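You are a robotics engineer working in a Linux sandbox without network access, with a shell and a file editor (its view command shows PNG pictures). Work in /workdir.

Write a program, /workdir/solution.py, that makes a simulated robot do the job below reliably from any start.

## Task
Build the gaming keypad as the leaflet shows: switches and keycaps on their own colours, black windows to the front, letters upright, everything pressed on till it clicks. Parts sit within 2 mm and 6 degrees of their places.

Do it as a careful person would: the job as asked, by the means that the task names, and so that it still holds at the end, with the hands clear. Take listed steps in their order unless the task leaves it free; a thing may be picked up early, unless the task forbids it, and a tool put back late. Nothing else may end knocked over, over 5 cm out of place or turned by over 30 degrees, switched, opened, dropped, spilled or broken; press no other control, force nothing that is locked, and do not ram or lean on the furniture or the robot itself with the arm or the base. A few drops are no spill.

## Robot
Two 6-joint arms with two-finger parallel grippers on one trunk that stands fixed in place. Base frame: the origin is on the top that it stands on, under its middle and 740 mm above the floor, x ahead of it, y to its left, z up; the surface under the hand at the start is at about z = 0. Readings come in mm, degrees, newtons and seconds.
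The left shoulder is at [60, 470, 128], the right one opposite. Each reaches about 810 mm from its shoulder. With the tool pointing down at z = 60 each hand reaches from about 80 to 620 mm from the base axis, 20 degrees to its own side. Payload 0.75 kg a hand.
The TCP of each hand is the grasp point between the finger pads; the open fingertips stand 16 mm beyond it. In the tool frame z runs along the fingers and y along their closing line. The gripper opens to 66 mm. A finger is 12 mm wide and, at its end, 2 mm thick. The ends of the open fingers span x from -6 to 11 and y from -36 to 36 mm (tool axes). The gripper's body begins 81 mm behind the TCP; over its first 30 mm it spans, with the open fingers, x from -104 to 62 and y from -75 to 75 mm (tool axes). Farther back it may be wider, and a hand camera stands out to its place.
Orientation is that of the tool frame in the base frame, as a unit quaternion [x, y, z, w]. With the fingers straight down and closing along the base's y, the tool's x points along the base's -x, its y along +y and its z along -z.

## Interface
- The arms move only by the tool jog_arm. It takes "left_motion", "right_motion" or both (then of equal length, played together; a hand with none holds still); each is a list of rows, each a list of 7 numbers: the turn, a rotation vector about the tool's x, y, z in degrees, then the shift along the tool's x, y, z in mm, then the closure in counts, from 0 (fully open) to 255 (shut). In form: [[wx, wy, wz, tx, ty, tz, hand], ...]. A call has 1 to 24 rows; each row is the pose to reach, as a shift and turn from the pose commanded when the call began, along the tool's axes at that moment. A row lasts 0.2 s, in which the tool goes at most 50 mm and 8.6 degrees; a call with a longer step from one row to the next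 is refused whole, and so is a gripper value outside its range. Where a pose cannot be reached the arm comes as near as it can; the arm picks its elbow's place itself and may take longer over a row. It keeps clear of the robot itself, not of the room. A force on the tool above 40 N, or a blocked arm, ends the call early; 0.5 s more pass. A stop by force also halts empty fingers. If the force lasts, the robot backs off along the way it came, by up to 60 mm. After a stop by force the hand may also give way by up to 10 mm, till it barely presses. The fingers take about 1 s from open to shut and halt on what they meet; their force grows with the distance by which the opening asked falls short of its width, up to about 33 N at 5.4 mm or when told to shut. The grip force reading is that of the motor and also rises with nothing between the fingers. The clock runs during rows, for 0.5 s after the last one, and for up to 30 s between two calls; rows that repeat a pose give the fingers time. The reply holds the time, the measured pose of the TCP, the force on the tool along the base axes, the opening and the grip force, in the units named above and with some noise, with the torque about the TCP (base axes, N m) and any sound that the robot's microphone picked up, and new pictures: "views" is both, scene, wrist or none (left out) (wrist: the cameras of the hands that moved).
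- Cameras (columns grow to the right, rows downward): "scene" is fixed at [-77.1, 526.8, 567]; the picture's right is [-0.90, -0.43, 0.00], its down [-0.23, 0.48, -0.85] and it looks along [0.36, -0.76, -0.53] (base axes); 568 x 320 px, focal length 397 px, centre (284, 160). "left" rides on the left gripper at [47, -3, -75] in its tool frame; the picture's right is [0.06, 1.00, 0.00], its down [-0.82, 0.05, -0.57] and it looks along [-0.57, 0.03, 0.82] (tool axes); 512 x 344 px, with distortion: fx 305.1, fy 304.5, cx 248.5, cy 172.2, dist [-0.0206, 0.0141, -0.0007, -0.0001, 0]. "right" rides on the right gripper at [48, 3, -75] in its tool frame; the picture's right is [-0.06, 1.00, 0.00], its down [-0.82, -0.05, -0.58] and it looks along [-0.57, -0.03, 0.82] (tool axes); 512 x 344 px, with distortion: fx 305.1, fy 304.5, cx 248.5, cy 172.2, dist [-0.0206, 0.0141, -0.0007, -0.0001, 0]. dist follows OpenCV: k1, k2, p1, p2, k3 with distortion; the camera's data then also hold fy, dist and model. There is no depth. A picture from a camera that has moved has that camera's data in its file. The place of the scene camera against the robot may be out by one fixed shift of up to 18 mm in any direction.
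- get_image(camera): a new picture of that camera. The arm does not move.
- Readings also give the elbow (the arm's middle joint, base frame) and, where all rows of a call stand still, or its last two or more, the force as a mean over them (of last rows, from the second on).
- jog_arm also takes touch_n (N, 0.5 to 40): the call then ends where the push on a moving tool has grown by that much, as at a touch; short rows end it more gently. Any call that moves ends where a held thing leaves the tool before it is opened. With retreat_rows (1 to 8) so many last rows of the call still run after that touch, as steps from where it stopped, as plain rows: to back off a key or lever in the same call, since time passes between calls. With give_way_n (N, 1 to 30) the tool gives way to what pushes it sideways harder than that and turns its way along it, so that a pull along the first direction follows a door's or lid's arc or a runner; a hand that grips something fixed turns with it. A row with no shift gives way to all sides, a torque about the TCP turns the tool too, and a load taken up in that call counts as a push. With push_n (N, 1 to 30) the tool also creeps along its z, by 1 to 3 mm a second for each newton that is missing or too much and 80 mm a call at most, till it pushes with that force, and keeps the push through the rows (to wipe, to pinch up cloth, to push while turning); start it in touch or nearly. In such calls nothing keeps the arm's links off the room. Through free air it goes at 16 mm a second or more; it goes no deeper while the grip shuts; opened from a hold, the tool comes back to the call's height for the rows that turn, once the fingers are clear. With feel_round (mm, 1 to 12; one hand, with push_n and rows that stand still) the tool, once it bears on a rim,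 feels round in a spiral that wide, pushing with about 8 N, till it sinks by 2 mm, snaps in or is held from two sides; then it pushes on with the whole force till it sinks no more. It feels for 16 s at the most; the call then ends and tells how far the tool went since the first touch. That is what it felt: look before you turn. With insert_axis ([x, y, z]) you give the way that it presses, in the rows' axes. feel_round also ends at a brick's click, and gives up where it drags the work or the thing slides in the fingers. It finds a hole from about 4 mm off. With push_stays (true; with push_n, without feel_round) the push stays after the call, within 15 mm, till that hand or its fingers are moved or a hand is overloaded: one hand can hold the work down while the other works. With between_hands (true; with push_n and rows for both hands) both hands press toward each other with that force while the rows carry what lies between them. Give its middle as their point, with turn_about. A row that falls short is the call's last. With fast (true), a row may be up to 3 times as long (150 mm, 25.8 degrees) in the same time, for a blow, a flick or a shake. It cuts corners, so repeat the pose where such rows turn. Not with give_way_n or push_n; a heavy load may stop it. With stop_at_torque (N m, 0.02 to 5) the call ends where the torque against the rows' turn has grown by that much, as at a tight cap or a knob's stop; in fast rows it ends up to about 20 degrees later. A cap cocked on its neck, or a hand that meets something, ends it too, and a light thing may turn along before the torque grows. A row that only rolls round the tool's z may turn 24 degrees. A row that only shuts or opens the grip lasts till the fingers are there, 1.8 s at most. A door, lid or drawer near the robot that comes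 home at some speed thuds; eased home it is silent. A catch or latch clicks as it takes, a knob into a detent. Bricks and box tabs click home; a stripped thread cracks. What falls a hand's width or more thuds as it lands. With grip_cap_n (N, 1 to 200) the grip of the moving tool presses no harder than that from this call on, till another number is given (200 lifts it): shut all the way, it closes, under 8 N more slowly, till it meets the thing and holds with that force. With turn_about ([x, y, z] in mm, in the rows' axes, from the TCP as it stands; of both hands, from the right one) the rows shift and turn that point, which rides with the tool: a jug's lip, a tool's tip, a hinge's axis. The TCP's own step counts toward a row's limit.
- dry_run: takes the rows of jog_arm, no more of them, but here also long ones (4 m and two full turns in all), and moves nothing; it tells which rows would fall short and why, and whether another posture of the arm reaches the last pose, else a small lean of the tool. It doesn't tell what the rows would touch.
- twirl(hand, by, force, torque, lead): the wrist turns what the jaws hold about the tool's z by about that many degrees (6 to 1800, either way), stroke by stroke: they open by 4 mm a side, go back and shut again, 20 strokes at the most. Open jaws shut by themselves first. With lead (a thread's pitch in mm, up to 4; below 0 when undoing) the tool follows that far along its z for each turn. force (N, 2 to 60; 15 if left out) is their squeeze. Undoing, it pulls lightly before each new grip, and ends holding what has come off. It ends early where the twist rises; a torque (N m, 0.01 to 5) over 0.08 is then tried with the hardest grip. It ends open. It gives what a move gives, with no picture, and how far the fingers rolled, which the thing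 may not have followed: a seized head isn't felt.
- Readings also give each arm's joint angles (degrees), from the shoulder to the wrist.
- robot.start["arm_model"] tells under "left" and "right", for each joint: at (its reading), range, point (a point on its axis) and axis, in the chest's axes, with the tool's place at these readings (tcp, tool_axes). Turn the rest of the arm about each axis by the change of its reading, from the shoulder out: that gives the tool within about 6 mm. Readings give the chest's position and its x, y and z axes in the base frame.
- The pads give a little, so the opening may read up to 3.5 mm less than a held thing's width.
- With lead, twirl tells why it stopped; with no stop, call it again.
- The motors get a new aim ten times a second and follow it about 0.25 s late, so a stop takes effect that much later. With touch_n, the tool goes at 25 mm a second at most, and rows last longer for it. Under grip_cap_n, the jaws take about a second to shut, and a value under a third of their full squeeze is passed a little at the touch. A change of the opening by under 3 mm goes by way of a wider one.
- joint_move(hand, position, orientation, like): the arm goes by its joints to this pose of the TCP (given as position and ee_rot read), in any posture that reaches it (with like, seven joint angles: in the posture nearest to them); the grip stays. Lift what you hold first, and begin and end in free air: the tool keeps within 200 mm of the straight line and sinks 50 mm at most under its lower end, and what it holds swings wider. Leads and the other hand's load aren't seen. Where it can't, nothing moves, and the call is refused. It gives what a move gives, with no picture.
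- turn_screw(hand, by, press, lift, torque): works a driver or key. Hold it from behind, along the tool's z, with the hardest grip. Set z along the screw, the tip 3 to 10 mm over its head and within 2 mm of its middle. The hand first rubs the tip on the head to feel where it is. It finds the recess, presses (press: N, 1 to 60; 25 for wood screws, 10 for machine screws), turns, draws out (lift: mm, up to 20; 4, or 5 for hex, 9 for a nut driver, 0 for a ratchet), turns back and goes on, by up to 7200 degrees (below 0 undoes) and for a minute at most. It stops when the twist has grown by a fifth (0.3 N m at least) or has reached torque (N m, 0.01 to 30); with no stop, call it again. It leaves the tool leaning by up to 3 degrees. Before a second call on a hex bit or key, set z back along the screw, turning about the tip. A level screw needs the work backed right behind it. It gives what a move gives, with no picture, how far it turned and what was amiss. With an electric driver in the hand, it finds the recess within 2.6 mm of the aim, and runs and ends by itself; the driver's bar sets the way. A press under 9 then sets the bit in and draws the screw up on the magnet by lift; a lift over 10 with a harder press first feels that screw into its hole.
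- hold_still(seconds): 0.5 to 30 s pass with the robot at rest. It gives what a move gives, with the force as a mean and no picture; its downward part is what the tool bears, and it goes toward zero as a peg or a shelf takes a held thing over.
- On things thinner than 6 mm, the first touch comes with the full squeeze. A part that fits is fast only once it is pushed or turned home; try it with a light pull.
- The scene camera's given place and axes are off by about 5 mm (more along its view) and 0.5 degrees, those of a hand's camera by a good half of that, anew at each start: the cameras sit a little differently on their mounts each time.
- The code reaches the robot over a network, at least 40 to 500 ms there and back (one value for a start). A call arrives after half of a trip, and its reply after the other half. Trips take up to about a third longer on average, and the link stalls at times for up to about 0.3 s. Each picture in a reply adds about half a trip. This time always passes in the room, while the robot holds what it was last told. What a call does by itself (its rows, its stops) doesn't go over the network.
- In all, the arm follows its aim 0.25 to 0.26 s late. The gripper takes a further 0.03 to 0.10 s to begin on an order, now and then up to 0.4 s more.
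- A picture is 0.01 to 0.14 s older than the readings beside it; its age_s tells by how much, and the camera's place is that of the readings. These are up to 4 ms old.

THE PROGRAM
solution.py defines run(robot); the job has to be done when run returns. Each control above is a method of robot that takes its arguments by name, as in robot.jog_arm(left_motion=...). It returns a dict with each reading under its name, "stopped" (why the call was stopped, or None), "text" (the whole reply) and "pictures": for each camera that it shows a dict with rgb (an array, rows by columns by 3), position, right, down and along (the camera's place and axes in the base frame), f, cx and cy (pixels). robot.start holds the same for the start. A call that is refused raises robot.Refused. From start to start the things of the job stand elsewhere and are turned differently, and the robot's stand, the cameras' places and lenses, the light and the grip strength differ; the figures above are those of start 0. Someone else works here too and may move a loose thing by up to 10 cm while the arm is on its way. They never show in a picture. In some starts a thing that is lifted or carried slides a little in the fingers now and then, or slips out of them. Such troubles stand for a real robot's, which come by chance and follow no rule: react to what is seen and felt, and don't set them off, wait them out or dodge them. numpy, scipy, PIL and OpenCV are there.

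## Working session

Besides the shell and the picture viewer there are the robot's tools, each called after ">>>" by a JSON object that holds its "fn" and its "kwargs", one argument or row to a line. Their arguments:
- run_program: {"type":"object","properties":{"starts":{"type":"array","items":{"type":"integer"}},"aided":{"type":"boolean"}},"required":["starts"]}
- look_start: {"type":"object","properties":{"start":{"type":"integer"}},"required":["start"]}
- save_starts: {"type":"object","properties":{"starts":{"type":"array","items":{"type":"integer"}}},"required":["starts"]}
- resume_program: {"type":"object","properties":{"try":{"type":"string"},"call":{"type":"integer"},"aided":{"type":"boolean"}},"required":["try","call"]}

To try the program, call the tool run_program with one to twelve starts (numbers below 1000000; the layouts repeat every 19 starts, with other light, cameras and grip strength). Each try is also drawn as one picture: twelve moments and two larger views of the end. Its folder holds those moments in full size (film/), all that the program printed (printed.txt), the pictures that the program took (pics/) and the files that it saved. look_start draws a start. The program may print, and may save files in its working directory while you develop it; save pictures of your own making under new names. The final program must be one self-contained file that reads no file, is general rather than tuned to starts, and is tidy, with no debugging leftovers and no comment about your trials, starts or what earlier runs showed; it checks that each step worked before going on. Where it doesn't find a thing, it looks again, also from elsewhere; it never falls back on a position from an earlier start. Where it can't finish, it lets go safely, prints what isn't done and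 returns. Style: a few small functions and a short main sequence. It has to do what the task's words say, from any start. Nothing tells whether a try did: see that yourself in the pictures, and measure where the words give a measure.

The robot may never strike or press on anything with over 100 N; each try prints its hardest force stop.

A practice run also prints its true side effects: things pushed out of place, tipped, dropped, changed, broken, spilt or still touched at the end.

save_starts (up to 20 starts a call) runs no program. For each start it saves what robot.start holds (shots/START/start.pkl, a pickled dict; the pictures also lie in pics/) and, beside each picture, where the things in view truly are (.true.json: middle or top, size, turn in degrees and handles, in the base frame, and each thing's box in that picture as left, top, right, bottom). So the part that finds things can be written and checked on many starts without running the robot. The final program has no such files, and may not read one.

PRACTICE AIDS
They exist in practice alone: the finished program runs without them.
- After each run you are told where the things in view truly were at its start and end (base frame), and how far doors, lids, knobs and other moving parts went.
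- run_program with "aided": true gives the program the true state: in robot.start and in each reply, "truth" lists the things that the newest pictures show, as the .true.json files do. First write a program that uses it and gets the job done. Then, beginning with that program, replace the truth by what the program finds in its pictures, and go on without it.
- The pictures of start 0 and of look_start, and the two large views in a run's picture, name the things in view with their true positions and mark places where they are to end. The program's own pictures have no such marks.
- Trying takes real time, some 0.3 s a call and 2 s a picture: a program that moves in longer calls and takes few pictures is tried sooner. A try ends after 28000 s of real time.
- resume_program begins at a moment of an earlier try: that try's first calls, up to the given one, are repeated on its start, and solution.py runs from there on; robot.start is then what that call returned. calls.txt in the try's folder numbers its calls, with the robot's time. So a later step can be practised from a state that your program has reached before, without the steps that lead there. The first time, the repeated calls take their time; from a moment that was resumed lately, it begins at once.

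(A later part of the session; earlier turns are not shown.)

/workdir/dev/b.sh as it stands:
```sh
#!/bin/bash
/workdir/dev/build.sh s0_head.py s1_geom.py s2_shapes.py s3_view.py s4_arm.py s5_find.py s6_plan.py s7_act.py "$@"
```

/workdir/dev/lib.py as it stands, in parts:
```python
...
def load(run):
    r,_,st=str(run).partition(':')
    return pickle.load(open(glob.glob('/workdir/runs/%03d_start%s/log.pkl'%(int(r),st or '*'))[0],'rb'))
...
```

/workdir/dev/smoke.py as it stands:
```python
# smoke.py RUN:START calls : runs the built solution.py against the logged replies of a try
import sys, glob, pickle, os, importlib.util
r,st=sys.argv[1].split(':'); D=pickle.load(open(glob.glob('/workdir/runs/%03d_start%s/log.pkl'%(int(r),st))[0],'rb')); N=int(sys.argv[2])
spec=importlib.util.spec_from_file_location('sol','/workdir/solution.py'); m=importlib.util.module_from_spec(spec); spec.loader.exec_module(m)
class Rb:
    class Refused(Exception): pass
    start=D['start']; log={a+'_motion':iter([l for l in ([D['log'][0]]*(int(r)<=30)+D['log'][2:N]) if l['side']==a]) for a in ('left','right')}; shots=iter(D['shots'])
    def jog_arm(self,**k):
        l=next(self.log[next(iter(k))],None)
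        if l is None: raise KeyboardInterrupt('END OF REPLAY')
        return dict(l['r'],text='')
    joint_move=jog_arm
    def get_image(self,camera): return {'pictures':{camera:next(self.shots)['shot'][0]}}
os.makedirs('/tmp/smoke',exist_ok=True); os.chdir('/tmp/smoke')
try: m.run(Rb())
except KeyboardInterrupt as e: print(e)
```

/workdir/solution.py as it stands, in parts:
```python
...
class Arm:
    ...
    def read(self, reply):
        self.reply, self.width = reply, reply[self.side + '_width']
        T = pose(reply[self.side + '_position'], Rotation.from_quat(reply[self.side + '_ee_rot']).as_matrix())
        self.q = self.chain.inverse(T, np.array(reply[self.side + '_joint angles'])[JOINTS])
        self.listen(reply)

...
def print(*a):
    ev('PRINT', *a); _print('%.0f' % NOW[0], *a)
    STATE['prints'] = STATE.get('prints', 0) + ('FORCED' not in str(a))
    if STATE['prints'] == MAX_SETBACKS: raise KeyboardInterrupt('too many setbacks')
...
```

View /workdir/my/m.png

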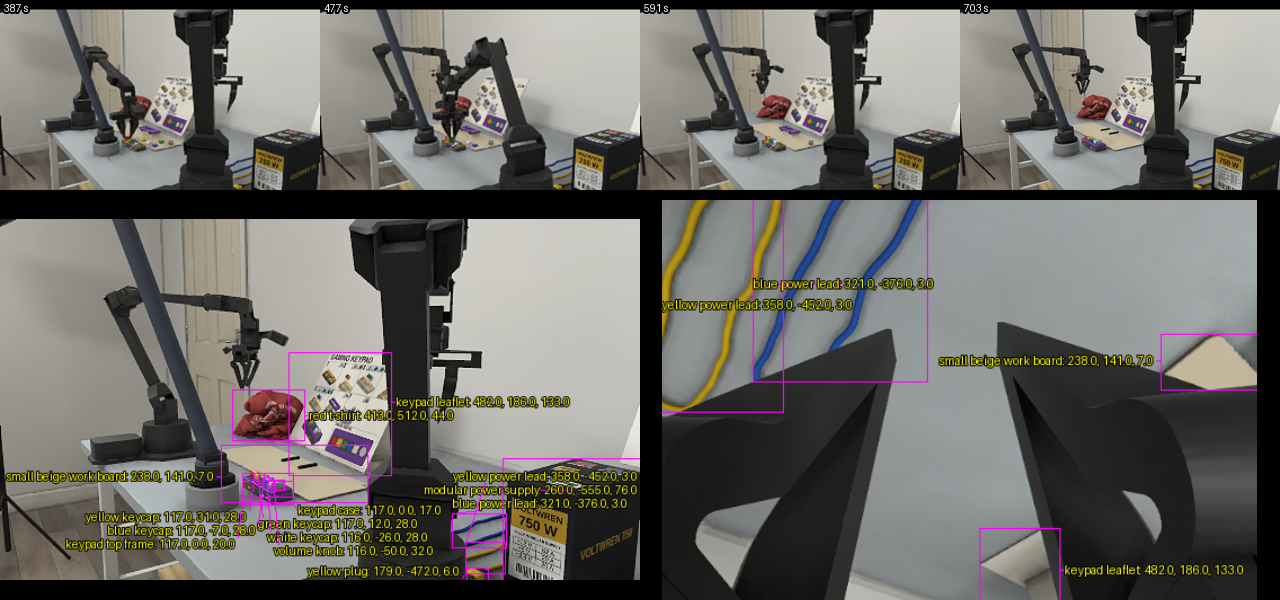

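```bash
cd /workdir; python3 - <<'E'
import pickle, numpy as np, cv2
D=pickle.load(open('runs/041_start260/log.pkl','rb'))
cv2.imwrite('my/m.png',np.hstack([D['shots'][k]['shot'][0]['rgb'] for k in (-1,-8)])[...,::-1])
E
```

```text
(no output)
```

View /workdir/my/m.png

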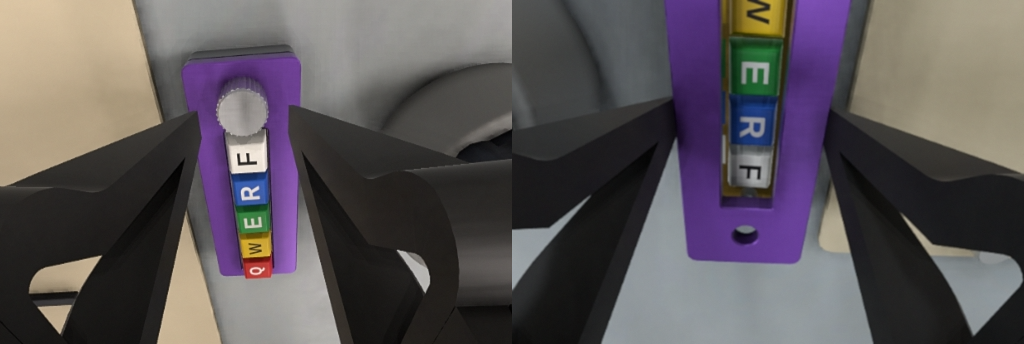

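```bash
cd /workdir; dev/b.sh; wc -l solution.py; awk 'length>120' solution.py; grep -n "open(\|pickle\|truth\|debug\|trial\|start [0-9]\|import" solution.py; python3 - <<'E'
import ast,re,collections
src=open('/workdir/solution.py').read(); t=ast.parse(src)
names=collections.Counter(re.findall(r'[A-Za-z_]\w*',src))
for n in ast.walk(t):
    if isinstance(n,(ast.FunctionDef,ast.ClassDef)) and names[n.name]<2: print('unused',n.name)
    if isinstance(n,ast.Name) and isinstance(n.ctx,ast.Store) and names[n.id]<2: print('unused var',n.id)
print(sorted([(n.end_lineno-n.lineno+1,n.name) for n in ast.walk(t) if isinstance(n,ast.FunctionDef)])[-6:])
E
cat src/s2_shapes.py | head -120
```

```text
built
1668 solution.py
6:from contextlib import suppress
7:from functools import cached_property
8:from itertools import islice, product
9:from typing import NamedTuple
11:import cv2
12:import numpy as np
13:from scipy.optimize import least_squares
14:from scipy.spatial import cKDTree
15:from scipy.spatial.transform import Rotation
unused run
[(22, 'pick_up'), (22, 'press_on'), (22, 'resemblance'), (23, 'fit'), (30, 'choose_grasp'), (30, 'find_board')]
# ---------------------------------------------------------------- the kit

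COLOURS = ['red', 'yellow', 'green', 'blue', 'white']
HUES = {'red': 0, 'yellow': 50, 'gold': 43, 'green': 132, 'blue': 222, 'purple': 272}
PAINTS = {'any': (0, 0, 0), 'black': (40, 40, 40), 'white': (215, 215, 220), 'grey': (175, 175, 185),
          'dark': (60, 60, 60), 'red': (190, 42, 40), 'yellow': (225, 190, 35), 'gold': (200, 160, 60),
          'green': (42, 150, 65), 'blue': (42, 88, 200), 'purple': (115, 55, 175)}
TONES = list(PAINTS)
KEY_X = {colour: -50.1 + 19.05 * k for k, colour in enumerate(COLOURS)}
SHAFT_X = 50.0
CASE = np.array([131.2, 46.6])
BOARD = np.array([480.0, 160.0])
LETTERS = {
    'red': [[(-1.4, 4.3), (-3, 3.2), (-3.5, 2), (-3.5, -0.2), (-2.5, -1.8), (-0.8, -2.6), (0.5, -4.2), (2.5, -4.2),
             (2.7, -3.5), (1.4, -3), (1.2, -2.5), (2.2, -1.9), (3.2, -0.6), (3.4, 1.5), (3, 3), (1.9, 4), (0.3, 4.5)],
            [(-1.7, 2.2), (-1.8, 0.1), (-1.3, -0.8), (0, -1.3), (1.4, -0.5), (1.7, 1.5), (1, 2.8), (-0.6, 3.2)]],
    'yellow': [[(-4.4, 3.1), (-2.7, -3.3), (-1.4, -3.3), (0, 1.4), (1.4, -3.3), (2.7, -3.3), (4.4, 3.1), (3.2, 3.1),
                (2.1, -1.8), (0.7, 3.1), (-0.7, 3.1), (-2.1, -1.8), (-3.2, 3.1)]],
    'green': [[(-3.6, -4.3), (3.5, -4.3), (3.5, -2.8), (-1.7, -2.8), (-1.7, -0.6), (2.8, -0.6), (2.8, 0.85),
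               (-1.7, 0.85), (-1.7, 3), (3.2, 3), (3.2, 4.4), (-3.6, 4.4)]],
    'blue': [[(-3.9, 4.3), (-3.9, -4.4), (-2.1, -4.4), (-2.1, -1.2), (0, -1.2), (2, -4.4), (3.9, -4.4), (1.9, -0.8),
              (3.6, 1), (3.2, 3.2), (1.3, 4.3)],
             [(-2.1, 0.4), (0.6, 0.4), (1.7, 1.1), (1.7, 2), (1.1, 2.7), (-2.1, 2.9)]],
    'white': [[(3, 4.1), (-3, 4.1), (-3, -4.1), (-1.5, -4.1), (-1.5, -1), (2.9, -1), (2.9, 0.15), (-1.5, 0.15),
               (-1.5, 3), (3, 3)]],
}


class Kind(NamedTuple):
    """How a kind of part is held and seated. Heights are in the part's own axes."""
    middle: float   # height of the point that is gripped
    tip: float      # height of the fingertips
    seat: float     # height over the plate when it is home
    clear: float    # height over its seat at which it touches nothing


KINDS = {'case': Kind(-5, -8.5, 0, 0), 'switch': Kind(3.5, 2.6, 0, 8), 'cap': Kind(4.6, 1.4, 7.4, 8),
         'frame': Kind(4, 2.6, 0, 20), 'knob': Kind(7.3, 3.8, 8.2, 12)}
ORDER = [f'{colour} {kind}' for kind in ('switch', 'cap') for colour in COLOURS] + ['frame', 'knob']


def kind_of(name):
    return KINDS[name.split()[-1]]


def seat_of(name):
    """A part's place in the axes of the case."""
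    return pose([{**KEY_X, 'frame': 0, 'knob': SHAFT_X}[name.split()[0]], 0, kind_of(name).seat])


def box(width, depth, x=0, y=0, radius=0):
    corners = []
    for k, (sx, sy) in enumerate([(1, 1), (-1, 1), (-1, -1), (1, -1)]):
        for a in np.radians(90 * k + np.array([0, 30, 60, 90] if radius else [0])):
            corners.append([x + sx * (width / 2 - radius) + radius * np.cos(a),
                            y + sy * (depth / 2 - radius) + radius * np.sin(a)])
    return np.array(corners)


def disc(diameter, x=0, sides=12):
    a = np.arange(sides) * 2 * np.pi / sides
    return np.c_[x + diameter / 2 * np.cos(a), diameter / 2 * np.sin(a)]


def at_height(outline, z):
    return np.c_[outline, np.full(len(outline), z)]


def solid(low, z0, high, z1, tone, top=None):
    """The faces of a prism or frustum, the top one last, each as (corners, tone, middle of the solid)."""
    a, b = at_height(low, z0), at_height(high, z1)
    middle = np.r_[low.mean(0), (z0 + z1) / 2]
    sides = [(np.array([a[k - 1], a[k], b[k], b[k - 1]]), tone, middle) for k in range(len(a))]
    return sides + [(a[::-1], tone, middle), (b, top or tone, middle)]


def block(outline, z0, z1, tone, top=None):
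    return solid(outline, z0, outline, z1, tone, top)


def marked(faces, z, marks):
    """Faces with marks (outline, tone) painted on the last solid, at height z."""
    return faces + [(at_height(np.array(outline, float), z), tone, faces[-1][2]) for outline, tone in marks]


def cross(span, bar):
    arm = np.array([[span, -bar], [span, bar], [bar, bar]]) / 2
    return np.vstack([arm @ turn([0, 0, 90 * k])[:2, :2].T for k in range(4)])


def case_faces():
    """The origin lies on top of the plate."""
    faces = marked(block(box(*CASE, radius=5), -16.5, 0, 'dark', 'gold'), 0,
                   [mark for colour, x in KEY_X.items()
                    for mark in ((box(14.4, 14.4, x), 'any'), (box(14, 9, x, -15.55), colour))])
    faces += [(np.insert(box(10.1, 5.2, x, -7.6), 1, -24, axis=1), colour, faces[0][2]) for colour, x in KEY_X.items()]
    return faces + block(disc(9.1, SHAFT_X), 0, 6, 'grey') + block(disc(6, SHAFT_X), 6, 17.2, 'grey')


def switch_faces(colour):
    """The origin lies under the flange, which comes to rest on the plate."""
    housing = marked(solid(box(15.1, 15.1), 1.2, box(12.55, 11.7), 6.9, colour), 6.9,
                     [(box(7, 5.35), 'grey'), (box(7, 2.05, 0, -4.8), 'black')])
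    return (solid(box(12.6, 12.6), -4.7, box(13.5, 13.5), 0, 'white') + block(box(15.1, 15.1), 0, 1.2, 'white')
            + housing + block(cross(3.85, 1.2), 6.9, 10.7, colour))


def cap_faces(colour):
    ink = 'black' if colour in ('yellow', 'white') else 'white'
    faces = marked(solid(box(18, 18), 0, box(15.4, 15.4), 9.2, colour), 10, zip(LETTERS[colour], (ink, colour)))
    return marked(faces, 0, [(cross(3.9, 1)[::-1], 'black')])


def frame_faces():
    outer, window = box(131.7, 47.8, radius=4), box(95.9, 19.3, -12.1)
    ring = np.vstack([outer, outer[:1], window[:1], window[::-1]])
    return marked(block(ring, 0, 7.5, 'purple'), 7.5, [(disc(10.6, SHAFT_X), 'any')])


def knob_faces():
```

```bash
cd /workdir; mkdir -p bak/i && cp src/*.py solution.py bak/i/; python3 dev/smoke.py 41:245 80 | tail -3; tail -12 solution.py
```

```text
END OF REPLAY


def run(robot):
    left, right = arms = Arm(robot, 'left'), Arm(robot, 'right')
    left.other, right.other = right, left
    bench, missing = get_bearings(arms), list(ORDER)
    while bench and missing and mount(arms, bench, missing[0]):
        del missing[0]
    for arm in arms:
        with suppress(Setback):
            arm.park()
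    print('not done: ' + ', '.join(missing) if missing else 'the keypad is built')
```

>>> {"fn": "run_program", "kwargs": {
  "starts": [261,262,263,264,265,266,267,268,269,270,271,272]
}}

```text
start 261: the program ran to its end; ended at 1249 s after 570 calls; force stops 0; side effects: none; picture: runs/042_start261/film.png
truly, at the start (base frame, mm): keypad case middle [136.0, 19.0, 21.0], turned 94.0 degrees; red key switch middle [175.0, 200.0, 14.0], turned -90.0 degrees; yellow key switch middle [222.0, 177.0, 14.0], turned -90.0 degrees; green key switch middle [175.0, 110.0, 14.0], turned -90.0 degrees; blue key switch middle [222.0, 132.0, 14.0], turned -90.0 degrees; white key switch middle [175.0, 155.0, 14.0], turned -90.0 degrees; red keycap middle [222.0, -132.0, 11.0], turned -90.0 degrees; yellow keycap middle [175.0, -110.0, 11.0], turned -90.0 degrees; green keycap middle [222.0, -177.0, 11.0], turned -90.0 degrees; blue keycap middle [175.0, -200.0, 11.0], turned -90.0 degrees; white keycap middle [175.0, -155.0, 11.0], turned -90.0 degrees; keypad top frame middle [274.0, 0.0, 17.0], turned -90.0 degrees; volume knob middle [210.0, 22.0, 14.0], turned 119.0 degrees; keypad leaflet middle [435.0, 6.0, 133.0], turned -89.0 degrees; small beige work board middle [230.0, 0.0, 7.0], turned -90.0 degrees; red t-shirt middle [413.0, 363.0, 44.0]
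truly, at the end (base frame, mm): keypad case middle [115.0, -12.0, 17.0], turned -90.0 degrees; red key switch middle [115.0, 38.0, 19.0], turned -91.0 degrees; yellow key switch middle [115.0, 19.0, 19.0], turned -91.0 degrees; green key switch middle [115.0, 0.0, 19.0], turned -90.0 degrees; blue key switch middle [114.0, -19.0, 19.0], turned -91.0 degrees; white key switch middle [114.0, -38.0, 19.0], turned -90.0 degrees; red keycap middle [115.0, 38.0, 28.0], turned -90.0 degrees; yellow keycap middle [115.0, 19.0, 28.0], turned -91.0 degrees; green keycap middle [115.0, 0.0, 28.0], turned -90.0 degrees; blue keycap middle [114.0, -19.0, 28.0], turned -92.0 degrees; white keycap middle [114.0, -38.0, 28.0], turned -91.0 degrees; keypad top frame middle [115.0, -12.0, 20.0], turned -90.0 degrees; volume knob middle [114.0, -62.0, 32.0], turned 119.0 degrees; red t-shirt middle [413.0, 363.0, 44.0]; blue plug middle [179.0, -506.0, 6.0], turned 90.0 degrees; blue plug middle [179.0, -546.0, 6.0], turned 90.0 degrees
blue switch: stopped in row 9 (left hand): the held thing left the tool; the commanded pose is now the measured one
blue switch: stopped in row 23 (right hand): the held thing left the tool; the commanded pose is now the measured one
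white switch: stopped in row 17 (left hand): the held thing left the tool; the commanded pose is now the measured one
white switch: stopped in row 12 (right hand): the held thing left the tool; the commanded pose is now the measured one
red cap: stopped in row 11 (right hand): the held thing left the tool; the commanded pose is now the measured one
the keypad is built

start 262: the program ran to its end; ended at 733 s after 388 calls; force stops 0; side effects: none; picture: runs/042_start262/film.png
truly, at the start (base frame, mm): keypad case middle [169.0, 33.0, 22.0], turned -133.0 degrees; red key switch middle [175.0, 250.0, 14.0], turned -90.0 degrees; yellow key switch middle [222.0, 227.0, 14.0], turned -90.0 degrees; green key switch middle [175.0, 160.0, 14.0], turned -90.0 degrees; blue key switch middle [241.0, 179.0, 14.0], turned 74.0 degrees; white key switch middle [175.0, 205.0, 14.0], turned -90.0 degrees; red keycap middle [241.0, -70.0, 11.0], turned -62.0 degrees; yellow keycap middle [175.0, -60.0, 11.0], turned -90.0 degrees; green keycap middle [222.0, -127.0, 11.0], turned -90.0 degrees; blue keycap middle [175.0, -150.0, 11.0], turned -90.0 degrees; white keycap middle [175.0, -105.0, 11.0], turned -90.0 degrees; keypad top frame middle [274.0, 50.0, 17.0], turned -90.0 degrees; volume knob middle [138.0, -201.0, 8.0], turned -39.0 degrees; keypad leaflet middle [470.0, 44.0, 133.0], turned -84.0 degrees; small beige work board middle [230.0, 50.0, 7.0], turned -90.0 degrees; blue power lead middle [321.0, -476.0, 3.0]
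truly, at the end (base frame, mm): keypad case middle [109.0, -5.0, 17.0], turned -90.0 degrees; green key switch middle [109.0, 7.0, 19.0], turned -89.0 degrees; red keycap middle [109.0, 45.0, 28.0], turned -90.0 degrees; yellow keycap middle [109.0, 26.0, 28.0], turned -91.0 degrees; green keycap middle [109.0, 7.0, 28.0], turned -90.0 degrees; blue keycap middle [109.0, -12.0, 28.0], turned -91.0 degrees; white keycap middle [109.0, -31.0, 28.0], turned -92.0 degrees; keypad top frame middle [109.0, -5.0, 20.0], turned -90.0 degrees; volume knob middle [109.0, -55.0, 32.0], turned -27.0 degrees; red t-shirt middle [413.0, 412.0, 44.0]; blue power lead middle [321.0, -476.0, 3.0]; small beige work board middle [230.0, 50.0, 7.0], turned -90.0 degrees; keypad leaflet middle [470.0, 44.0, 133.0], turned -84.0 degrees
the keypad is built

start 263: the program ran to its end; ended at 886 s after 423 calls; force stops 0; side effects: none; picture: runs/042_start263/film.png
truly, at the start (base frame, mm): keypad case middle [209.0, 90.0, 22.0], turned -35.0 degrees; red key switch middle [208.0, 302.0, 14.0], turned -43.0 degrees; yellow key switch middle [272.0, 280.0, 14.0], turned -91.0 degrees; green key switch middle [224.0, 214.0, 14.0], turned -91.0 degrees; blue key switch middle [271.0, 235.0, 14.0], turned -91.0 degrees; white key switch middle [225.0, 259.0, 14.0], turned -91.0 degrees; red keycap middle [266.0, -29.0, 11.0], turned -91.0 degrees; yellow keycap middle [200.0, 0.0, 11.0], turned -105.0 degrees; green keycap middle [265.0, -74.0, 11.0], turned -91.0 degrees; blue keycap middle [217.0, -96.0, 11.0], turned -91.0 degrees; white keycap middle [218.0, -51.0, 11.0], turned -91.0 degrees; keypad top frame middle [321.0, 102.0, 17.0], turned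 -91.0 degrees; volume knob middle [136.0, -145.0, 8.0], turned -3.0 degrees; keypad leaflet middle [511.0, 118.0, 133.0], turned -81.0 degrees; red t-shirt middle [463.0, 463.0, 44.0]; small beige work board middle [277.0, 103.0, 7.0], turned -91.0 degrees
truly, at the end (base frame, mm): keypad case middle [119.0, 5.0, 17.0], turned -92.0 degrees; red keycap middle [120.0, 55.0, 28.0], turned -93.0 degrees; yellow keycap middle [120.0, 36.0, 28.0], turned -91.0 degrees; green keycap middle [119.0, 17.0, 28.0], turned -92.0 degrees; blue keycap middle [118.0, -2.0, 28.0], turned -92.0 degrees; white keycap middle [118.0, -22.0, 28.0], turned -91.0 degrees; keypad top frame middle [119.0, 5.0, 20.0], turned -92.0 degrees; volume knob middle [117.0, -45.0, 32.0], turned 43.0 degrees; blue plug middle [229.0, -406.0, 6.0], turned 90.0 degrees; blue plug middle [229.0, -446.0, 6.0], turned 90.0 degrees; yellow plug middle [229.0, -482.0, 6.0], turned 90.0 degrees; blue power lead middle [371.0, -426.0, 3.0]; yellow plug middle [229.0, -522.0, 6.0], turned 90.0 degrees; small beige work board middle [277.0, 103.0, 7.0], turned -91.0 degrees; red t-shirt middle [463.0, 463.0, 44.0]; modular power supply middle [310.0, -605.0, 76.0], turned -90.0 degrees
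red cap: the red cap is not where it was seen
the keypad is built

start 264: the program ran to its end; ended at 711 s after 387 calls; force stops 0; side effects: none; picture: runs/042_start264/film.png
truly, at the start (base frame, mm): keypad case middle [96.0, 235.0, 17.0], turned -160.0 degrees; red key switch middle [184.0, 144.0, 14.0], turned -95.0 degrees; yellow key switch middle [229.0, 118.0, 14.0], turned -95.0 degrees; green key switch middle [177.0, 55.0, 14.0], turned -95.0 degrees; blue key switch middle [226.0, 73.0, 14.0], turned -95.0 degrees; white key switch middle [192.0, 104.0, 14.0], turned -126.0 degrees; red keycap middle [205.0, -190.0, 11.0], turned -95.0 degrees; yellow keycap middle [160.0, -165.0, 11.0], turned -95.0 degrees; green keycap middle [201.0, -235.0, 11.0], turned -95.0 degrees; blue keycap middle [153.0, -255.0, 11.0], turned -95.0 degrees; white keycap middle [156.0, -210.0, 11.0], turned -95.0 degrees; keypad top frame middle [267.0, -63.0, 17.0], turned -95.0 degrees; volume knob middle [171.0, -131.0, 14.0], turned -141.0 degrees; keypad leaflet middle [479.0, -103.0, 133.0], turned -89.0 degrees; red t-shirt middle [413.0, 313.0, 44.0]; small beige work board middle [223.0, -59.0, 7.0], turned -95.0 degrees
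truly, at the end (base frame, mm): keypad case middle [111.0, -38.0, 17.0], turned -95.0 degrees; green key switch middle [112.0, -26.0, 19.0], turned -94.0 degrees; blue key switch middle [110.0, -45.0, 19.0], turned -96.0 degrees; white key switch middle [109.0, -64.0, 19.0], turned -94.0 degrees; red keycap middle [115.0, 12.0, 28.0], turned -95.0 degrees; yellow keycap middle [113.0, -7.0, 28.0], turned -94.0 degrees; green keycap middle [112.0, -26.0, 28.0], turned -94.0 degrees; blue keycap middle [110.0, -45.0, 28.0], turned -95.0 degrees; white keycap middle [109.0, -64.0, 28.0], turned -95.0 degrees; keypad top frame middle [111.0, -38.0, 20.0], turned -95.0 degrees; volume knob middle [107.0, -88.0, 32.0], turned -128.0 degrees; red t-shirt middle [413.0, 313.0, 44.0]; blue power lead middle [321.0, -576.0, 3.0]; small beige work board middle [223.0, -59.0, 7.0], turned -95.0 degrees; keypad leaflet middle [479.0, -103.0, 133.0], turned -89.0 degrees; yellow power lead middle [359.0, -652.0, 3.0]
the keypad is built

start 265: the program ran to its end; ended at 1137 s after 498 calls; force stops 0; side effects: none; picture: runs/042_start265/film.png
truly, at the start (base frame, mm): keypad case middle [111.0, -28.0, 17.0], turned -100.0 degrees; red key switch middle [223.0, 309.0, 14.0], turned -91.0 degrees; yellow key switch middle [270.0, 285.0, 14.0], turned -91.0 degrees; green key switch middle [222.0, 219.0, 14.0], turned -91.0 degrees; blue key switch middle [269.0, 240.0, 14.0], turned -91.0 degrees; white key switch middle [223.0, 264.0, 14.0], turned -91.0 degrees; red keycap middle [266.0, -24.0, 11.0], turned -91.0 degrees; yellow keycap middle [219.0, -1.0, 11.0], turned -91.0 degrees; green keycap middle [265.0, -69.0, 11.0], turned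 -91.0 degrees; blue keycap middle [218.0, -91.0, 11.0], turned -91.0 degrees; white keycap middle [218.0, -46.0, 11.0], turned -91.0 degrees; keypad top frame middle [320.0, 108.0, 17.0], turned -91.0 degrees; volume knob middle [127.0, -186.0, 8.0], turned -159.0 degrees; keypad leaflet middle [523.0, 132.0, 133.0], turned -91.0 degrees; small beige work board middle [276.0, 108.0, 7.0], turned -91.0 degrees; blue power lead middle [371.0, -426.0, 3.0]
truly, at the end (base frame, mm): keypad case middle [123.0, 5.0, 17.0], turned -90.0 degrees; red keycap middle [123.0, 55.0, 28.0], turned -89.0 degrees; yellow keycap middle [123.0, 36.0, 28.0], turned -90.0 degrees; green keycap middle [123.0, 17.0, 28.0], turned -91.0 degrees; blue keycap middle [123.0, -2.0, 28.0], turned -91.0 degrees; white keycap middle [123.0, -21.0, 28.0], turned -91.0 degrees; keypad top frame middle [123.0, 5.0, 20.0], turned -90.0 degrees; volume knob middle [122.0, -45.0, 32.0], turned -147.0 degrees; blue plug middle [229.0, -406.0, 6.0], turned 90.0 degrees; blue plug middle [229.0, -446.0, 6.0], turned 90.0 degrees; yellow plug middle [229.0, -482.0, 6.0], turned 90.0 degrees; blue power lead middle [371.0, -426.0, 3.0]; yellow plug middle [229.0, -522.0, 6.0], turned 90.0 degrees; small beige work board middle [276.0, 108.0, 7.0], turned -91.0 degrees; red t-shirt middle [463.0, 462.0, 44.0]; modular power supply middle [310.0, -605.0, 76.0], turned -90.0 degrees
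yellow switch: stopped in row 6 (left hand): the held thing left the tool; the commanded pose is now the measured one
blue switch: stopped in row 19 (left hand): the held thing left the tool; the commanded pose is now the measured one
the keypad is built

start 266: the program ran to its end; ended at 1145 s after 529 calls; force stops 0; side effects: none; picture: runs/042_start266/film.png
truly, at the start (base frame, mm): keypad case middle [188.0, -46.0, 20.0], turned -70.0 degrees; red key switch middle [228.0, 162.0, 14.0], turned -91.0 degrees; yellow key switch middle [265.0, 152.0, 14.0], turned -85.0 degrees; green key switch middle [227.0, 72.0, 14.0], turned -91.0 degrees; blue key switch middle [274.0, 93.0, 14.0], turned -91.0 degrees; white key switch middle [227.0, 117.0, 14.0], turned -91.0 degrees; red keycap middle [257.0, -176.0, 11.0], turned -136.0 degrees; yellow keycap middle [224.0, -148.0, 11.0], turned -91.0 degrees; green keycap middle [270.0, -216.0, 11.0], turned -91.0 degrees; blue keycap middle [208.0, -240.0, 11.0], turned 57.0 degrees; white keycap middle [223.0, -193.0, 11.0], turned -91.0 degrees; keypad top frame middle [324.0, -39.0, 17.0], turned -91.0 degrees; volume knob middle [110.0, -32.0, 8.0], turned 43.0 degrees; small beige work board middle [280.0, -39.0, 7.0], turned -91.0 degrees; keypad leaflet middle [513.0, -55.0, 133.0], turned -95.0 degrees; blue power lead middle [371.0, -576.0, 3.0]
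truly, at the end (base frame, mm): keypad case middle [223.0, -36.0, 23.0], turned -91.0 degrees; green key switch middle [224.0, -25.0, 25.0], turned -91.0 degrees; blue key switch middle [223.0, -44.0, 25.0], turned -91.0 degrees; red keycap middle [224.0, 14.0, 34.0], turned -92.0 degrees; yellow keycap middle [224.0, -6.0, 34.0], turned -92.0 degrees; green keycap middle [224.0, -25.0, 34.0], turned -91.0 degrees; blue keycap middle [223.0, -44.0, 34.0], turned -92.0 degrees; white keycap middle [223.0, -63.0, 34.0], turned -91.0 degrees; keypad top frame middle [223.0, -36.0, 26.0], turned -91.0 degrees; volume knob middle [223.0, -86.0, 38.0], turned 179.0 degrees; red t-shirt middle [463.0, 313.0, 44.0]; blue plug middle [229.0, -556.0, 6.0], turned 90.0 degrees; blue plug middle [229.0, -596.0, 6.0], turned 90.0 degrees; blue power lead middle [371.0, -576.0, 3.0]; yellow plug middle [229.0, -632.0, 6.0], turned 90.0 degrees; small beige work board middle [280.0, -39.0, 7.0], turned -91.0 degrees
green switch: the green switch is not where it was seen
green switch: stopped in row 5 (left hand): the held thing left the tool; the commanded pose is now the measured one
frame: stopped in row 5 (right hand): the held thing left the tool; the commanded pose is now the measured one
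clearing the hand: it has slipped out of the fingers
frame: the frame does not line up
the keypad is built

start 267: the program ran to its end; ended at 1164 s after 525 calls; force stops 0; side effects: none; picture: runs/042_start267/film.png
truly, at the start (base frame, mm): keypad case middle [107.0, 77.0, 17.0], turned -104.0 degrees; red key switch middle [225.0, 300.0, 14.0], turned -90.0 degrees; yellow key switch middle [286.0, 282.0, 14.0], turned -78.0 degrees; green key switch middle [225.0, 210.0, 14.0], turned -90.0 degrees; blue key switch middle [272.0, 232.0, 14.0], turned -90.0 degrees; white key switch middle [225.0, 255.0, 14.0], turned -90.0 degrees; red keycap middle [272.0, -32.0, 11.0], turned -90.0 degrees; yellow keycap middle [225.0, -10.0, 11.0], turned -90.0 degrees; green keycap middle [272.0, -77.0, 11.0], turned -90.0 degrees; blue keycap middle [225.0, -100.0, 11.0], turned -90.0 degrees; white keycap middle [225.0, -55.0, 11.0], turned -90.0 degrees; keypad top frame middle [324.0, 100.0, 17.0], turned -90.0 degrees; volume knob middle [270.0, -178.0, 8.0], turned 50.0 degrees; small beige work board middle [280.0, 100.0, 7.0], turned -90.0 degrees; keypad leaflet middle [517.0, 79.0, 133.0], turned -90.0 degrees; red t-shirt middle [463.0, 463.0, 44.0]
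truly, at the end (base frame, mm): keypad case middle [130.0, -11.0, 17.0], turned -90.0 degrees; green key switch middle [130.0, 1.0, 19.0], turned -91.0 degrees; red keycap middle [130.0, 39.0, 28.0], turned -91.0 degrees; yellow keycap middle [130.0, 20.0, 28.0], turned -91.0 degrees; green keycap middle [130.0, 1.0, 28.0], turned -90.0 degrees; blue keycap middle [130.0, -18.0, 28.0], turned -91.0 degrees; white keycap middle [131.0, -37.0, 28.0], turned -90.0 degrees; keypad top frame middle [130.0, -11.0, 20.0], turned -90.0 degrees; volume knob middle [131.0, -61.0, 32.0], turned 46.0 degrees; blue power lead middle [371.0, -426.0, 3.0]; red t-shirt middle [463.0, 463.0, 44.0]; small beige work board middle [280.0, 100.0, 7.0], turned -90.0 degrees; yellow power lead middle [409.0, -502.0, 3.0]; keypad leaflet middle [517.0, 79.0, 133.0], turned -90.0 degrees
red switch: stopped in row 18 (left hand): the held thing left the tool; the commanded pose is now the measured one
blue switch: the blue switch is not where it was seen
blue switch: stopped in row 9 (left hand): the held thing left the tool; the commanded pose is now the measured one
white switch: stopped in row 17 (left hand): the held thing left the tool; the commanded pose is now the measured one
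white switch: the fingers closed to 2.9 mm and do not hold the white switch
the keypad is built

start 268: the program ran to its end; ended at 861 s after 411 calls; force stops 0; side effects: none; picture: runs/042_start268/film.png
truly, at the start (base frame, mm): keypad case middle [91.0, 217.0, 17.0], turned -45.0 degrees; red key switch middle [225.0, 300.0, 14.0], turned -90.0 degrees; yellow key switch middle [272.0, 277.0, 14.0], turned -90.0 degrees; green key switch middle [241.0, 215.0, 14.0], turned 9.0 degrees; blue key switch middle [272.0, 232.0, 14.0], turned -90.0 degrees; white key switch middle [225.0, 255.0, 14.0], turned -90.0 degrees; red keycap middle [285.0, -42.0, 11.0], turned 16.0 degrees; yellow keycap middle [225.0, -10.0, 11.0], turned -90.0 degrees; green keycap middle [291.0, -92.0, 11.0], turned -148.0 degrees; blue keycap middle [225.0, -100.0, 11.0], turned -90.0 degrees; white keycap middle [225.0, -55.0, 11.0], turned -90.0 degrees; keypad top frame middle [324.0, 100.0, 17.0], turned -90.0 degrees; volume knob middle [366.0, -35.0, 11.0], turned -120.0 degrees; red t-shirt middle [463.0, 462.0, 44.0]; small beige work board middle [280.0, 100.0, 7.0], turned -90.0 degrees; keypad leaflet middle [493.0, 102.0, 133.0], turned -92.0 degrees
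truly, at the end (base frame, mm): keypad case middle [121.0, -6.0, 17.0], turned -90.0 degrees; green key switch middle [121.0, 6.0, 19.0], turned -92.0 degrees; red keycap middle [121.0, 44.0, 28.0], turned -90.0 degrees; yellow keycap middle [121.0, 25.0, 28.0], turned -91.0 degrees; green keycap middle [121.0, 6.0, 28.0], turned -91.0 degrees; blue keycap middle [121.0, -13.0, 28.0], turned -91.0 degrees; white keycap middle [121.0, -32.0, 28.0], turned -90.0 degrees; keypad top frame middle [121.0, -6.0, 20.0], turned -90.0 degrees; volume knob middle [121.0, -56.0, 32.0], turned -168.0 degrees; blue plug middle [229.0, -406.0, 6.0], turned 90.0 degrees; blue power lead middle [371.0, -426.0, 3.0]; small beige work board middle [280.0, 100.0, 7.0], turned -90.0 degrees; red t-shirt middle [463.0, 462.0, 44.0]; yellow power lead middle [408.0, -502.0, 3.0]; keypad leaflet middle [493.0, 102.0, 133.0], turned -92.0 degrees
the keypad is built

start 269: the program ran to its end; ended at 861 s after 447 calls; force stops 0; side effects: none; picture: runs/042_start269/film.png
truly, at the start (base frame, mm): keypad case middle [243.0, 56.0, 23.0], turned -89.0 degrees; red key switch middle [222.0, 255.0, 14.0], turned -89.0 degrees; yellow key switch middle [269.0, 233.0, 14.0], turned -89.0 degrees; green key switch middle [224.0, 165.0, 14.0], turned -89.0 degrees; blue key switch middle [270.0, 188.0, 14.0], turned -89.0 degrees; white key switch middle [208.0, 214.0, 14.0], turned -9.0 degrees; red keycap middle [277.0, -76.0, 11.0], turned -89.0 degrees; yellow keycap middle [228.0, -42.0, 11.0], turned 96.0 degrees; green keycap middle [278.0, -121.0, 11.0], turned -89.0 degrees; blue keycap middle [231.0, -145.0, 11.0], turned -89.0 degrees; white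 keycap middle [213.0, -105.0, 11.0], turned -148.0 degrees; keypad top frame middle [325.0, 57.0, 17.0], turned -89.0 degrees; volume knob middle [280.0, 150.0, 14.0], turned 176.0 degrees; small beige work board middle [281.0, 56.0, 7.0], turned -89.0 degrees; keypad leaflet middle [528.0, 74.0, 133.0], turned -96.0 degrees; red t-shirt middle [463.0, 413.0, 44.0]
truly, at the end (base frame, mm): keypad case middle [117.0, 5.0, 17.0], turned -88.0 degrees; red keycap middle [116.0, 55.0, 28.0], turned -88.0 degrees; yellow keycap middle [116.0, 36.0, 28.0], turned -88.0 degrees; green keycap middle [117.0, 17.0, 28.0], turned -89.0 degrees; blue keycap middle [117.0, -2.0, 28.0], turned -89.0 degrees; white keycap middle [118.0, -22.0, 28.0], turned -90.0 degrees; keypad top frame middle [117.0, 5.0, 20.0], turned -88.0 degrees; volume knob middle [119.0, -45.0, 32.0], turned -163.0 degrees; blue power lead middle [371.0, -476.0, 3.0]; red t-shirt middle [463.0, 413.0, 44.0]; small beige work board middle [282.0, 56.0, 7.0], turned -89.0 degrees; keypad leaflet middle [528.0, 74.0, 133.0], turned -96.0 degrees
frame: stopped in row 14 (left hand): the held thing left the tool; the commanded pose is now the measured one
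the keypad is built

start 270: the program ran to its end; ended at 810 s after 415 calls; force stops 0; side effects: none; picture: runs/042_start270/film.png
truly, at the start (base frame, mm): keypad case middle [101.0, 108.0, 17.0], turned 26.0 degrees; red key switch middle [227.0, 197.0, 14.0], turned -92.0 degrees; yellow key switch middle [273.0, 173.0, 14.0], turned -92.0 degrees; green key switch middle [235.0, 121.0, 14.0], turned 18.0 degrees; blue key switch middle [272.0, 128.0, 14.0], turned -92.0 degrees; white key switch middle [226.0, 152.0, 14.0], turned -92.0 degrees; red keycap middle [264.0, -136.0, 11.0], turned -92.0 degrees; yellow keycap middle [218.0, -113.0, 11.0], turned -92.0 degrees; green keycap middle [263.0, -181.0, 11.0], turned -92.0 degrees; blue keycap middle [215.0, -203.0, 11.0], turned -92.0 degrees; white keycap middle [216.0, -158.0, 11.0], turned -92.0 degrees; keypad top frame middle [320.0, -6.0, 17.0], turned -92.0 degrees; volume knob middle [238.0, -4.0, 14.0], turned 170.0 degrees; small beige work board middle [276.0, -4.0, 7.0], turned -92.0 degrees; keypad leaflet middle [488.0, 40.0, 133.0], turned -93.0 degrees; red t-shirt middle [463.0, 363.0, 44.0]
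truly, at the end (base frame, mm): keypad case middle [121.0, -1.0, 17.0], turned -92.0 degrees; green key switch middle [121.0, 11.0, 19.0], turned -91.0 degrees; blue key switch middle [121.0, -8.0, 19.0], turned -92.0 degrees; white key switch middle [120.0, -27.0, 19.0], turned -93.0 degrees; red keycap middle [122.0, 49.0, 28.0], turned -93.0 degrees; yellow keycap middle [122.0, 30.0, 28.0], turned -91.0 degrees; green keycap middle [121.0, 11.0, 28.0], turned -92.0 degrees; blue keycap middle [121.0, -8.0, 28.0], turned -92.0 degrees; white keycap middle [120.0, -27.0, 28.0], turned -94.0 degrees; keypad top frame middle [121.0, -1.0, 20.0], turned -92.0 degrees; volume knob middle [120.0, -51.0, 32.0], turned 179.0 degrees; red t-shirt middle [463.0, 363.0, 44.0]; blue power lead middle [371.0, -526.0, 3.0]; yellow plug middle [229.0, -582.0, 6.0], turned 90.0 degrees; yellow plug middle [229.0, -622.0, 6.0], turned 90.0 degrees; small beige work board middle [276.0, -4.0, 7.0], turned -92.0 degrees
blue switch: stopped in row 8 (left hand): the held thing left the tool; the commanded pose is now the measured one
the keypad is built

start 271: the program ran to its end; ended at 818 s after 421 calls; force stops 0; side effects: none; picture: runs/042_start271/film.png
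truly, at the start (base frame, mm): keypad case middle [98.0, 152.0, 17.0], turned 110.0 degrees; red key switch middle [225.0, 300.0, 14.0], turned -90.0 degrees; yellow key switch middle [272.0, 277.0, 14.0], turned -90.0 degrees; green key switch middle [220.0, 192.0, 14.0], turned 96.0 degrees; blue key switch middle [272.0, 232.0, 14.0], turned -90.0 degrees; white key switch middle [225.0, 255.0, 14.0], turned -90.0 degrees; red keycap middle [272.0, -32.0, 11.0], turned -90.0 degrees; yellow keycap middle [231.0, -1.0, 11.0], turned -139.0 degrees; green keycap middle [272.0, -77.0, 11.0], turned -90.0 degrees; blue keycap middle [225.0, -100.0, 11.0], turned -90.0 degrees; white keycap middle [225.0, -55.0, 11.0], turned -90.0 degrees; keypad top frame middle [324.0, 100.0, 17.0], turned -90.0 degrees; volume knob middle [335.0, -45.0, 14.0], turned -33.0 degrees; keypad leaflet middle [492.0, 99.0, 133.0], turned -88.0 degrees; small beige work board middle [280.0, 100.0, 7.0], turned -90.0 degrees; red t-shirt middle [463.0, 463.0, 44.0]
truly, at the end (base frame, mm): keypad case middle [115.0, 5.0, 17.0], turned -90.0 degrees; red keycap middle [115.0, 55.0, 28.0], turned -90.0 degrees; yellow keycap middle [115.0, 36.0, 28.0], turned -90.0 degrees; green keycap middle [115.0, 17.0, 28.0], turned -90.0 degrees; blue keycap middle [115.0, -2.0, 28.0], turned -91.0 degrees; white keycap middle [116.0, -21.0, 28.0], turned -90.0 degrees; keypad top frame middle [115.0, 5.0, 20.0], turned -90.0 degrees; volume knob middle [116.0, -45.0, 32.0], turned -49.0 degrees; blue plug middle [229.0, -406.0, 6.0], turned 90.0 degrees; blue power lead middle [371.0, -426.0, 3.0]; small beige work board middle [280.0, 100.0, 7.0], turned -90.0 degrees; red t-shirt middle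 [463.0, 463.0, 44.0]; modular power supply middle [310.0, -605.0, 76.0], turned -90.0 degrees; yellow power lead middle [409.0, -502.0, 3.0]; keypad leaflet middle [492.0, 99.0, 133.0], turned -88.0 degrees
the keypad is built

start 272: the program ran to its end; ended at 868 s after 402 calls; force stops 0; side effects: none; picture: runs/042_start272/film.png
truly, at the start (base frame, mm): keypad case middle [142.0, -139.0, 17.0], turned -83.0 degrees; red key switch middle [225.0, 309.0, 14.0], turned -89.0 degrees; yellow key switch middle [272.0, 287.0, 14.0], turned -89.0 degrees; green key switch middle [226.0, 219.0, 14.0], turned -89.0 degrees; blue key switch middle [273.0, 242.0, 14.0], turned -89.0 degrees; white key switch middle [226.0, 264.0, 14.0], turned -89.0 degrees; red keycap middle [295.0, -5.0, 11.0], turned 94.0 degrees; yellow keycap middle [231.0, -1.0, 11.0], turned -89.0 degrees; green keycap middle [279.0, -67.0, 11.0], turned -89.0 degrees; blue keycap middle [245.0, -98.0, 11.0], turned 15.0 degrees; white keycap middle [232.0, -46.0, 11.0], turned -89.0 degrees; keypad top frame middle [328.0, 111.0, 17.0], turned -89.0 degrees; volume knob middle [126.0, 146.0, 8.0], turned 140.0 degrees; small beige work board middle [284.0, 110.0, 7.0], turned -89.0 degrees; keypad leaflet middle [532.0, 127.0, 133.0], turned -81.0 degrees; blue plug middle [229.0, -406.0, 6.0], turned 90.0 degrees
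truly, at the end (base frame, mm): keypad case middle [112.0, 15.0, 17.0], turned -89.0 degrees; red keycap middle [111.0, 65.0, 28.0], turned -89.0 degrees; yellow keycap middle [111.0, 46.0, 28.0], turned -89.0 degrees; green keycap middle [112.0, 27.0, 28.0], turned -89.0 degrees; blue keycap middle [112.0, 8.0, 28.0], turned -88.0 degrees; white keycap middle [112.0, -11.0, 28.0], turned -91.0 degrees; keypad top frame middle [112.0, 15.0, 20.0], turned -89.0 degrees; volume knob middle [113.0, -35.0, 32.0], turned 122.0 degrees; blue plug middle [229.0, -406.0, 6.0], turned 90.0 degrees; blue plug middle [229.0, -446.0, 6.0], turned 90.0 degrees; yellow plug middle [229.0, -482.0, 6.0], turned 90.0 degrees; blue power lead middle [371.0, -426.0, 3.0]; yellow plug middle [229.0, -522.0, 6.0], turned 90.0 degrees; small beige work board middle [284.0, 110.0, 7.0], turned -89.0 degrees; modular power supply middle [310.0, -605.0, 76.0], turned -90.0 degrees; red t-shirt middle [463.0, 463.0, 44.0]
yellow cap: the yellow cap is not where it was seen
the keypad is built
```

```bash
cd /workdir && wc -l solution.py && md5sum solution.py && ls bak/i && md5sum bak/i/solution.py 2>/dev/null; grep -nE "open\(|pickle|imwrite|imread|truth|np\.save|np\.load" solution.py; ls -d */ | head -50; ls tries 2>/dev/null | tail -20
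```

```text
1668 solution.py
8ee3aa2f899766cb4f6182eb04da790b  solution.py
dbg.py
drop.py
s0_head.py
s1_geom.py
s2_shapes.py
s3_view.py
s4_arm.py
s5_find.py
s6_plan.py
s7_act.py
solution.py
x5.py
x6.py
x7.py
8ee3aa2f899766cb4f6182eb04da790b  bak/i/solution.py
__pycache__/
bak/
dev/
my/
pics/
runs/
shots/
src/
src_old/
start0/
```

```bash
cd /workdir && ls runs | tail -16; d=$(ls -d runs/*042* | head -1); echo $d; ls $d | head -30; for x in $(ls -d runs/*042*/*/ 2>/dev/null | head -2); do echo $x; ls $x | head -20; done
```

```text
041_start252
041_start253
041_start254
041_start260
042_start261
042_start262
042_start263
042_start264
042_start265
042_start266
042_start267
042_start268
042_start269
042_start270
042_start271
042_start272
runs/042_start261
calls.txt
film
film.png
pics
printed.txt
solution.py
runs/042_start261/film/
00_0s.png
01_37s.png
02_95s.png
03_142s.png
04_205s.png
05_301s.png
06_390s.png
07_541s.png
08_769s.png
09_1002s.png
10_1111s.png
11_1249s.png
runs/042_start261/pics/
000_left.json
000_left.png
000_right.json
000_right.png
000_scene.json
000_scene.png
005_left.json
005_left.png
008_left.json
008_left.png
012_left.json
012_left.png
014_left.json
014_left.png
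018_right.json
018_right.png
021_right.json
021_right.png
025_right.json
025_right.png
```

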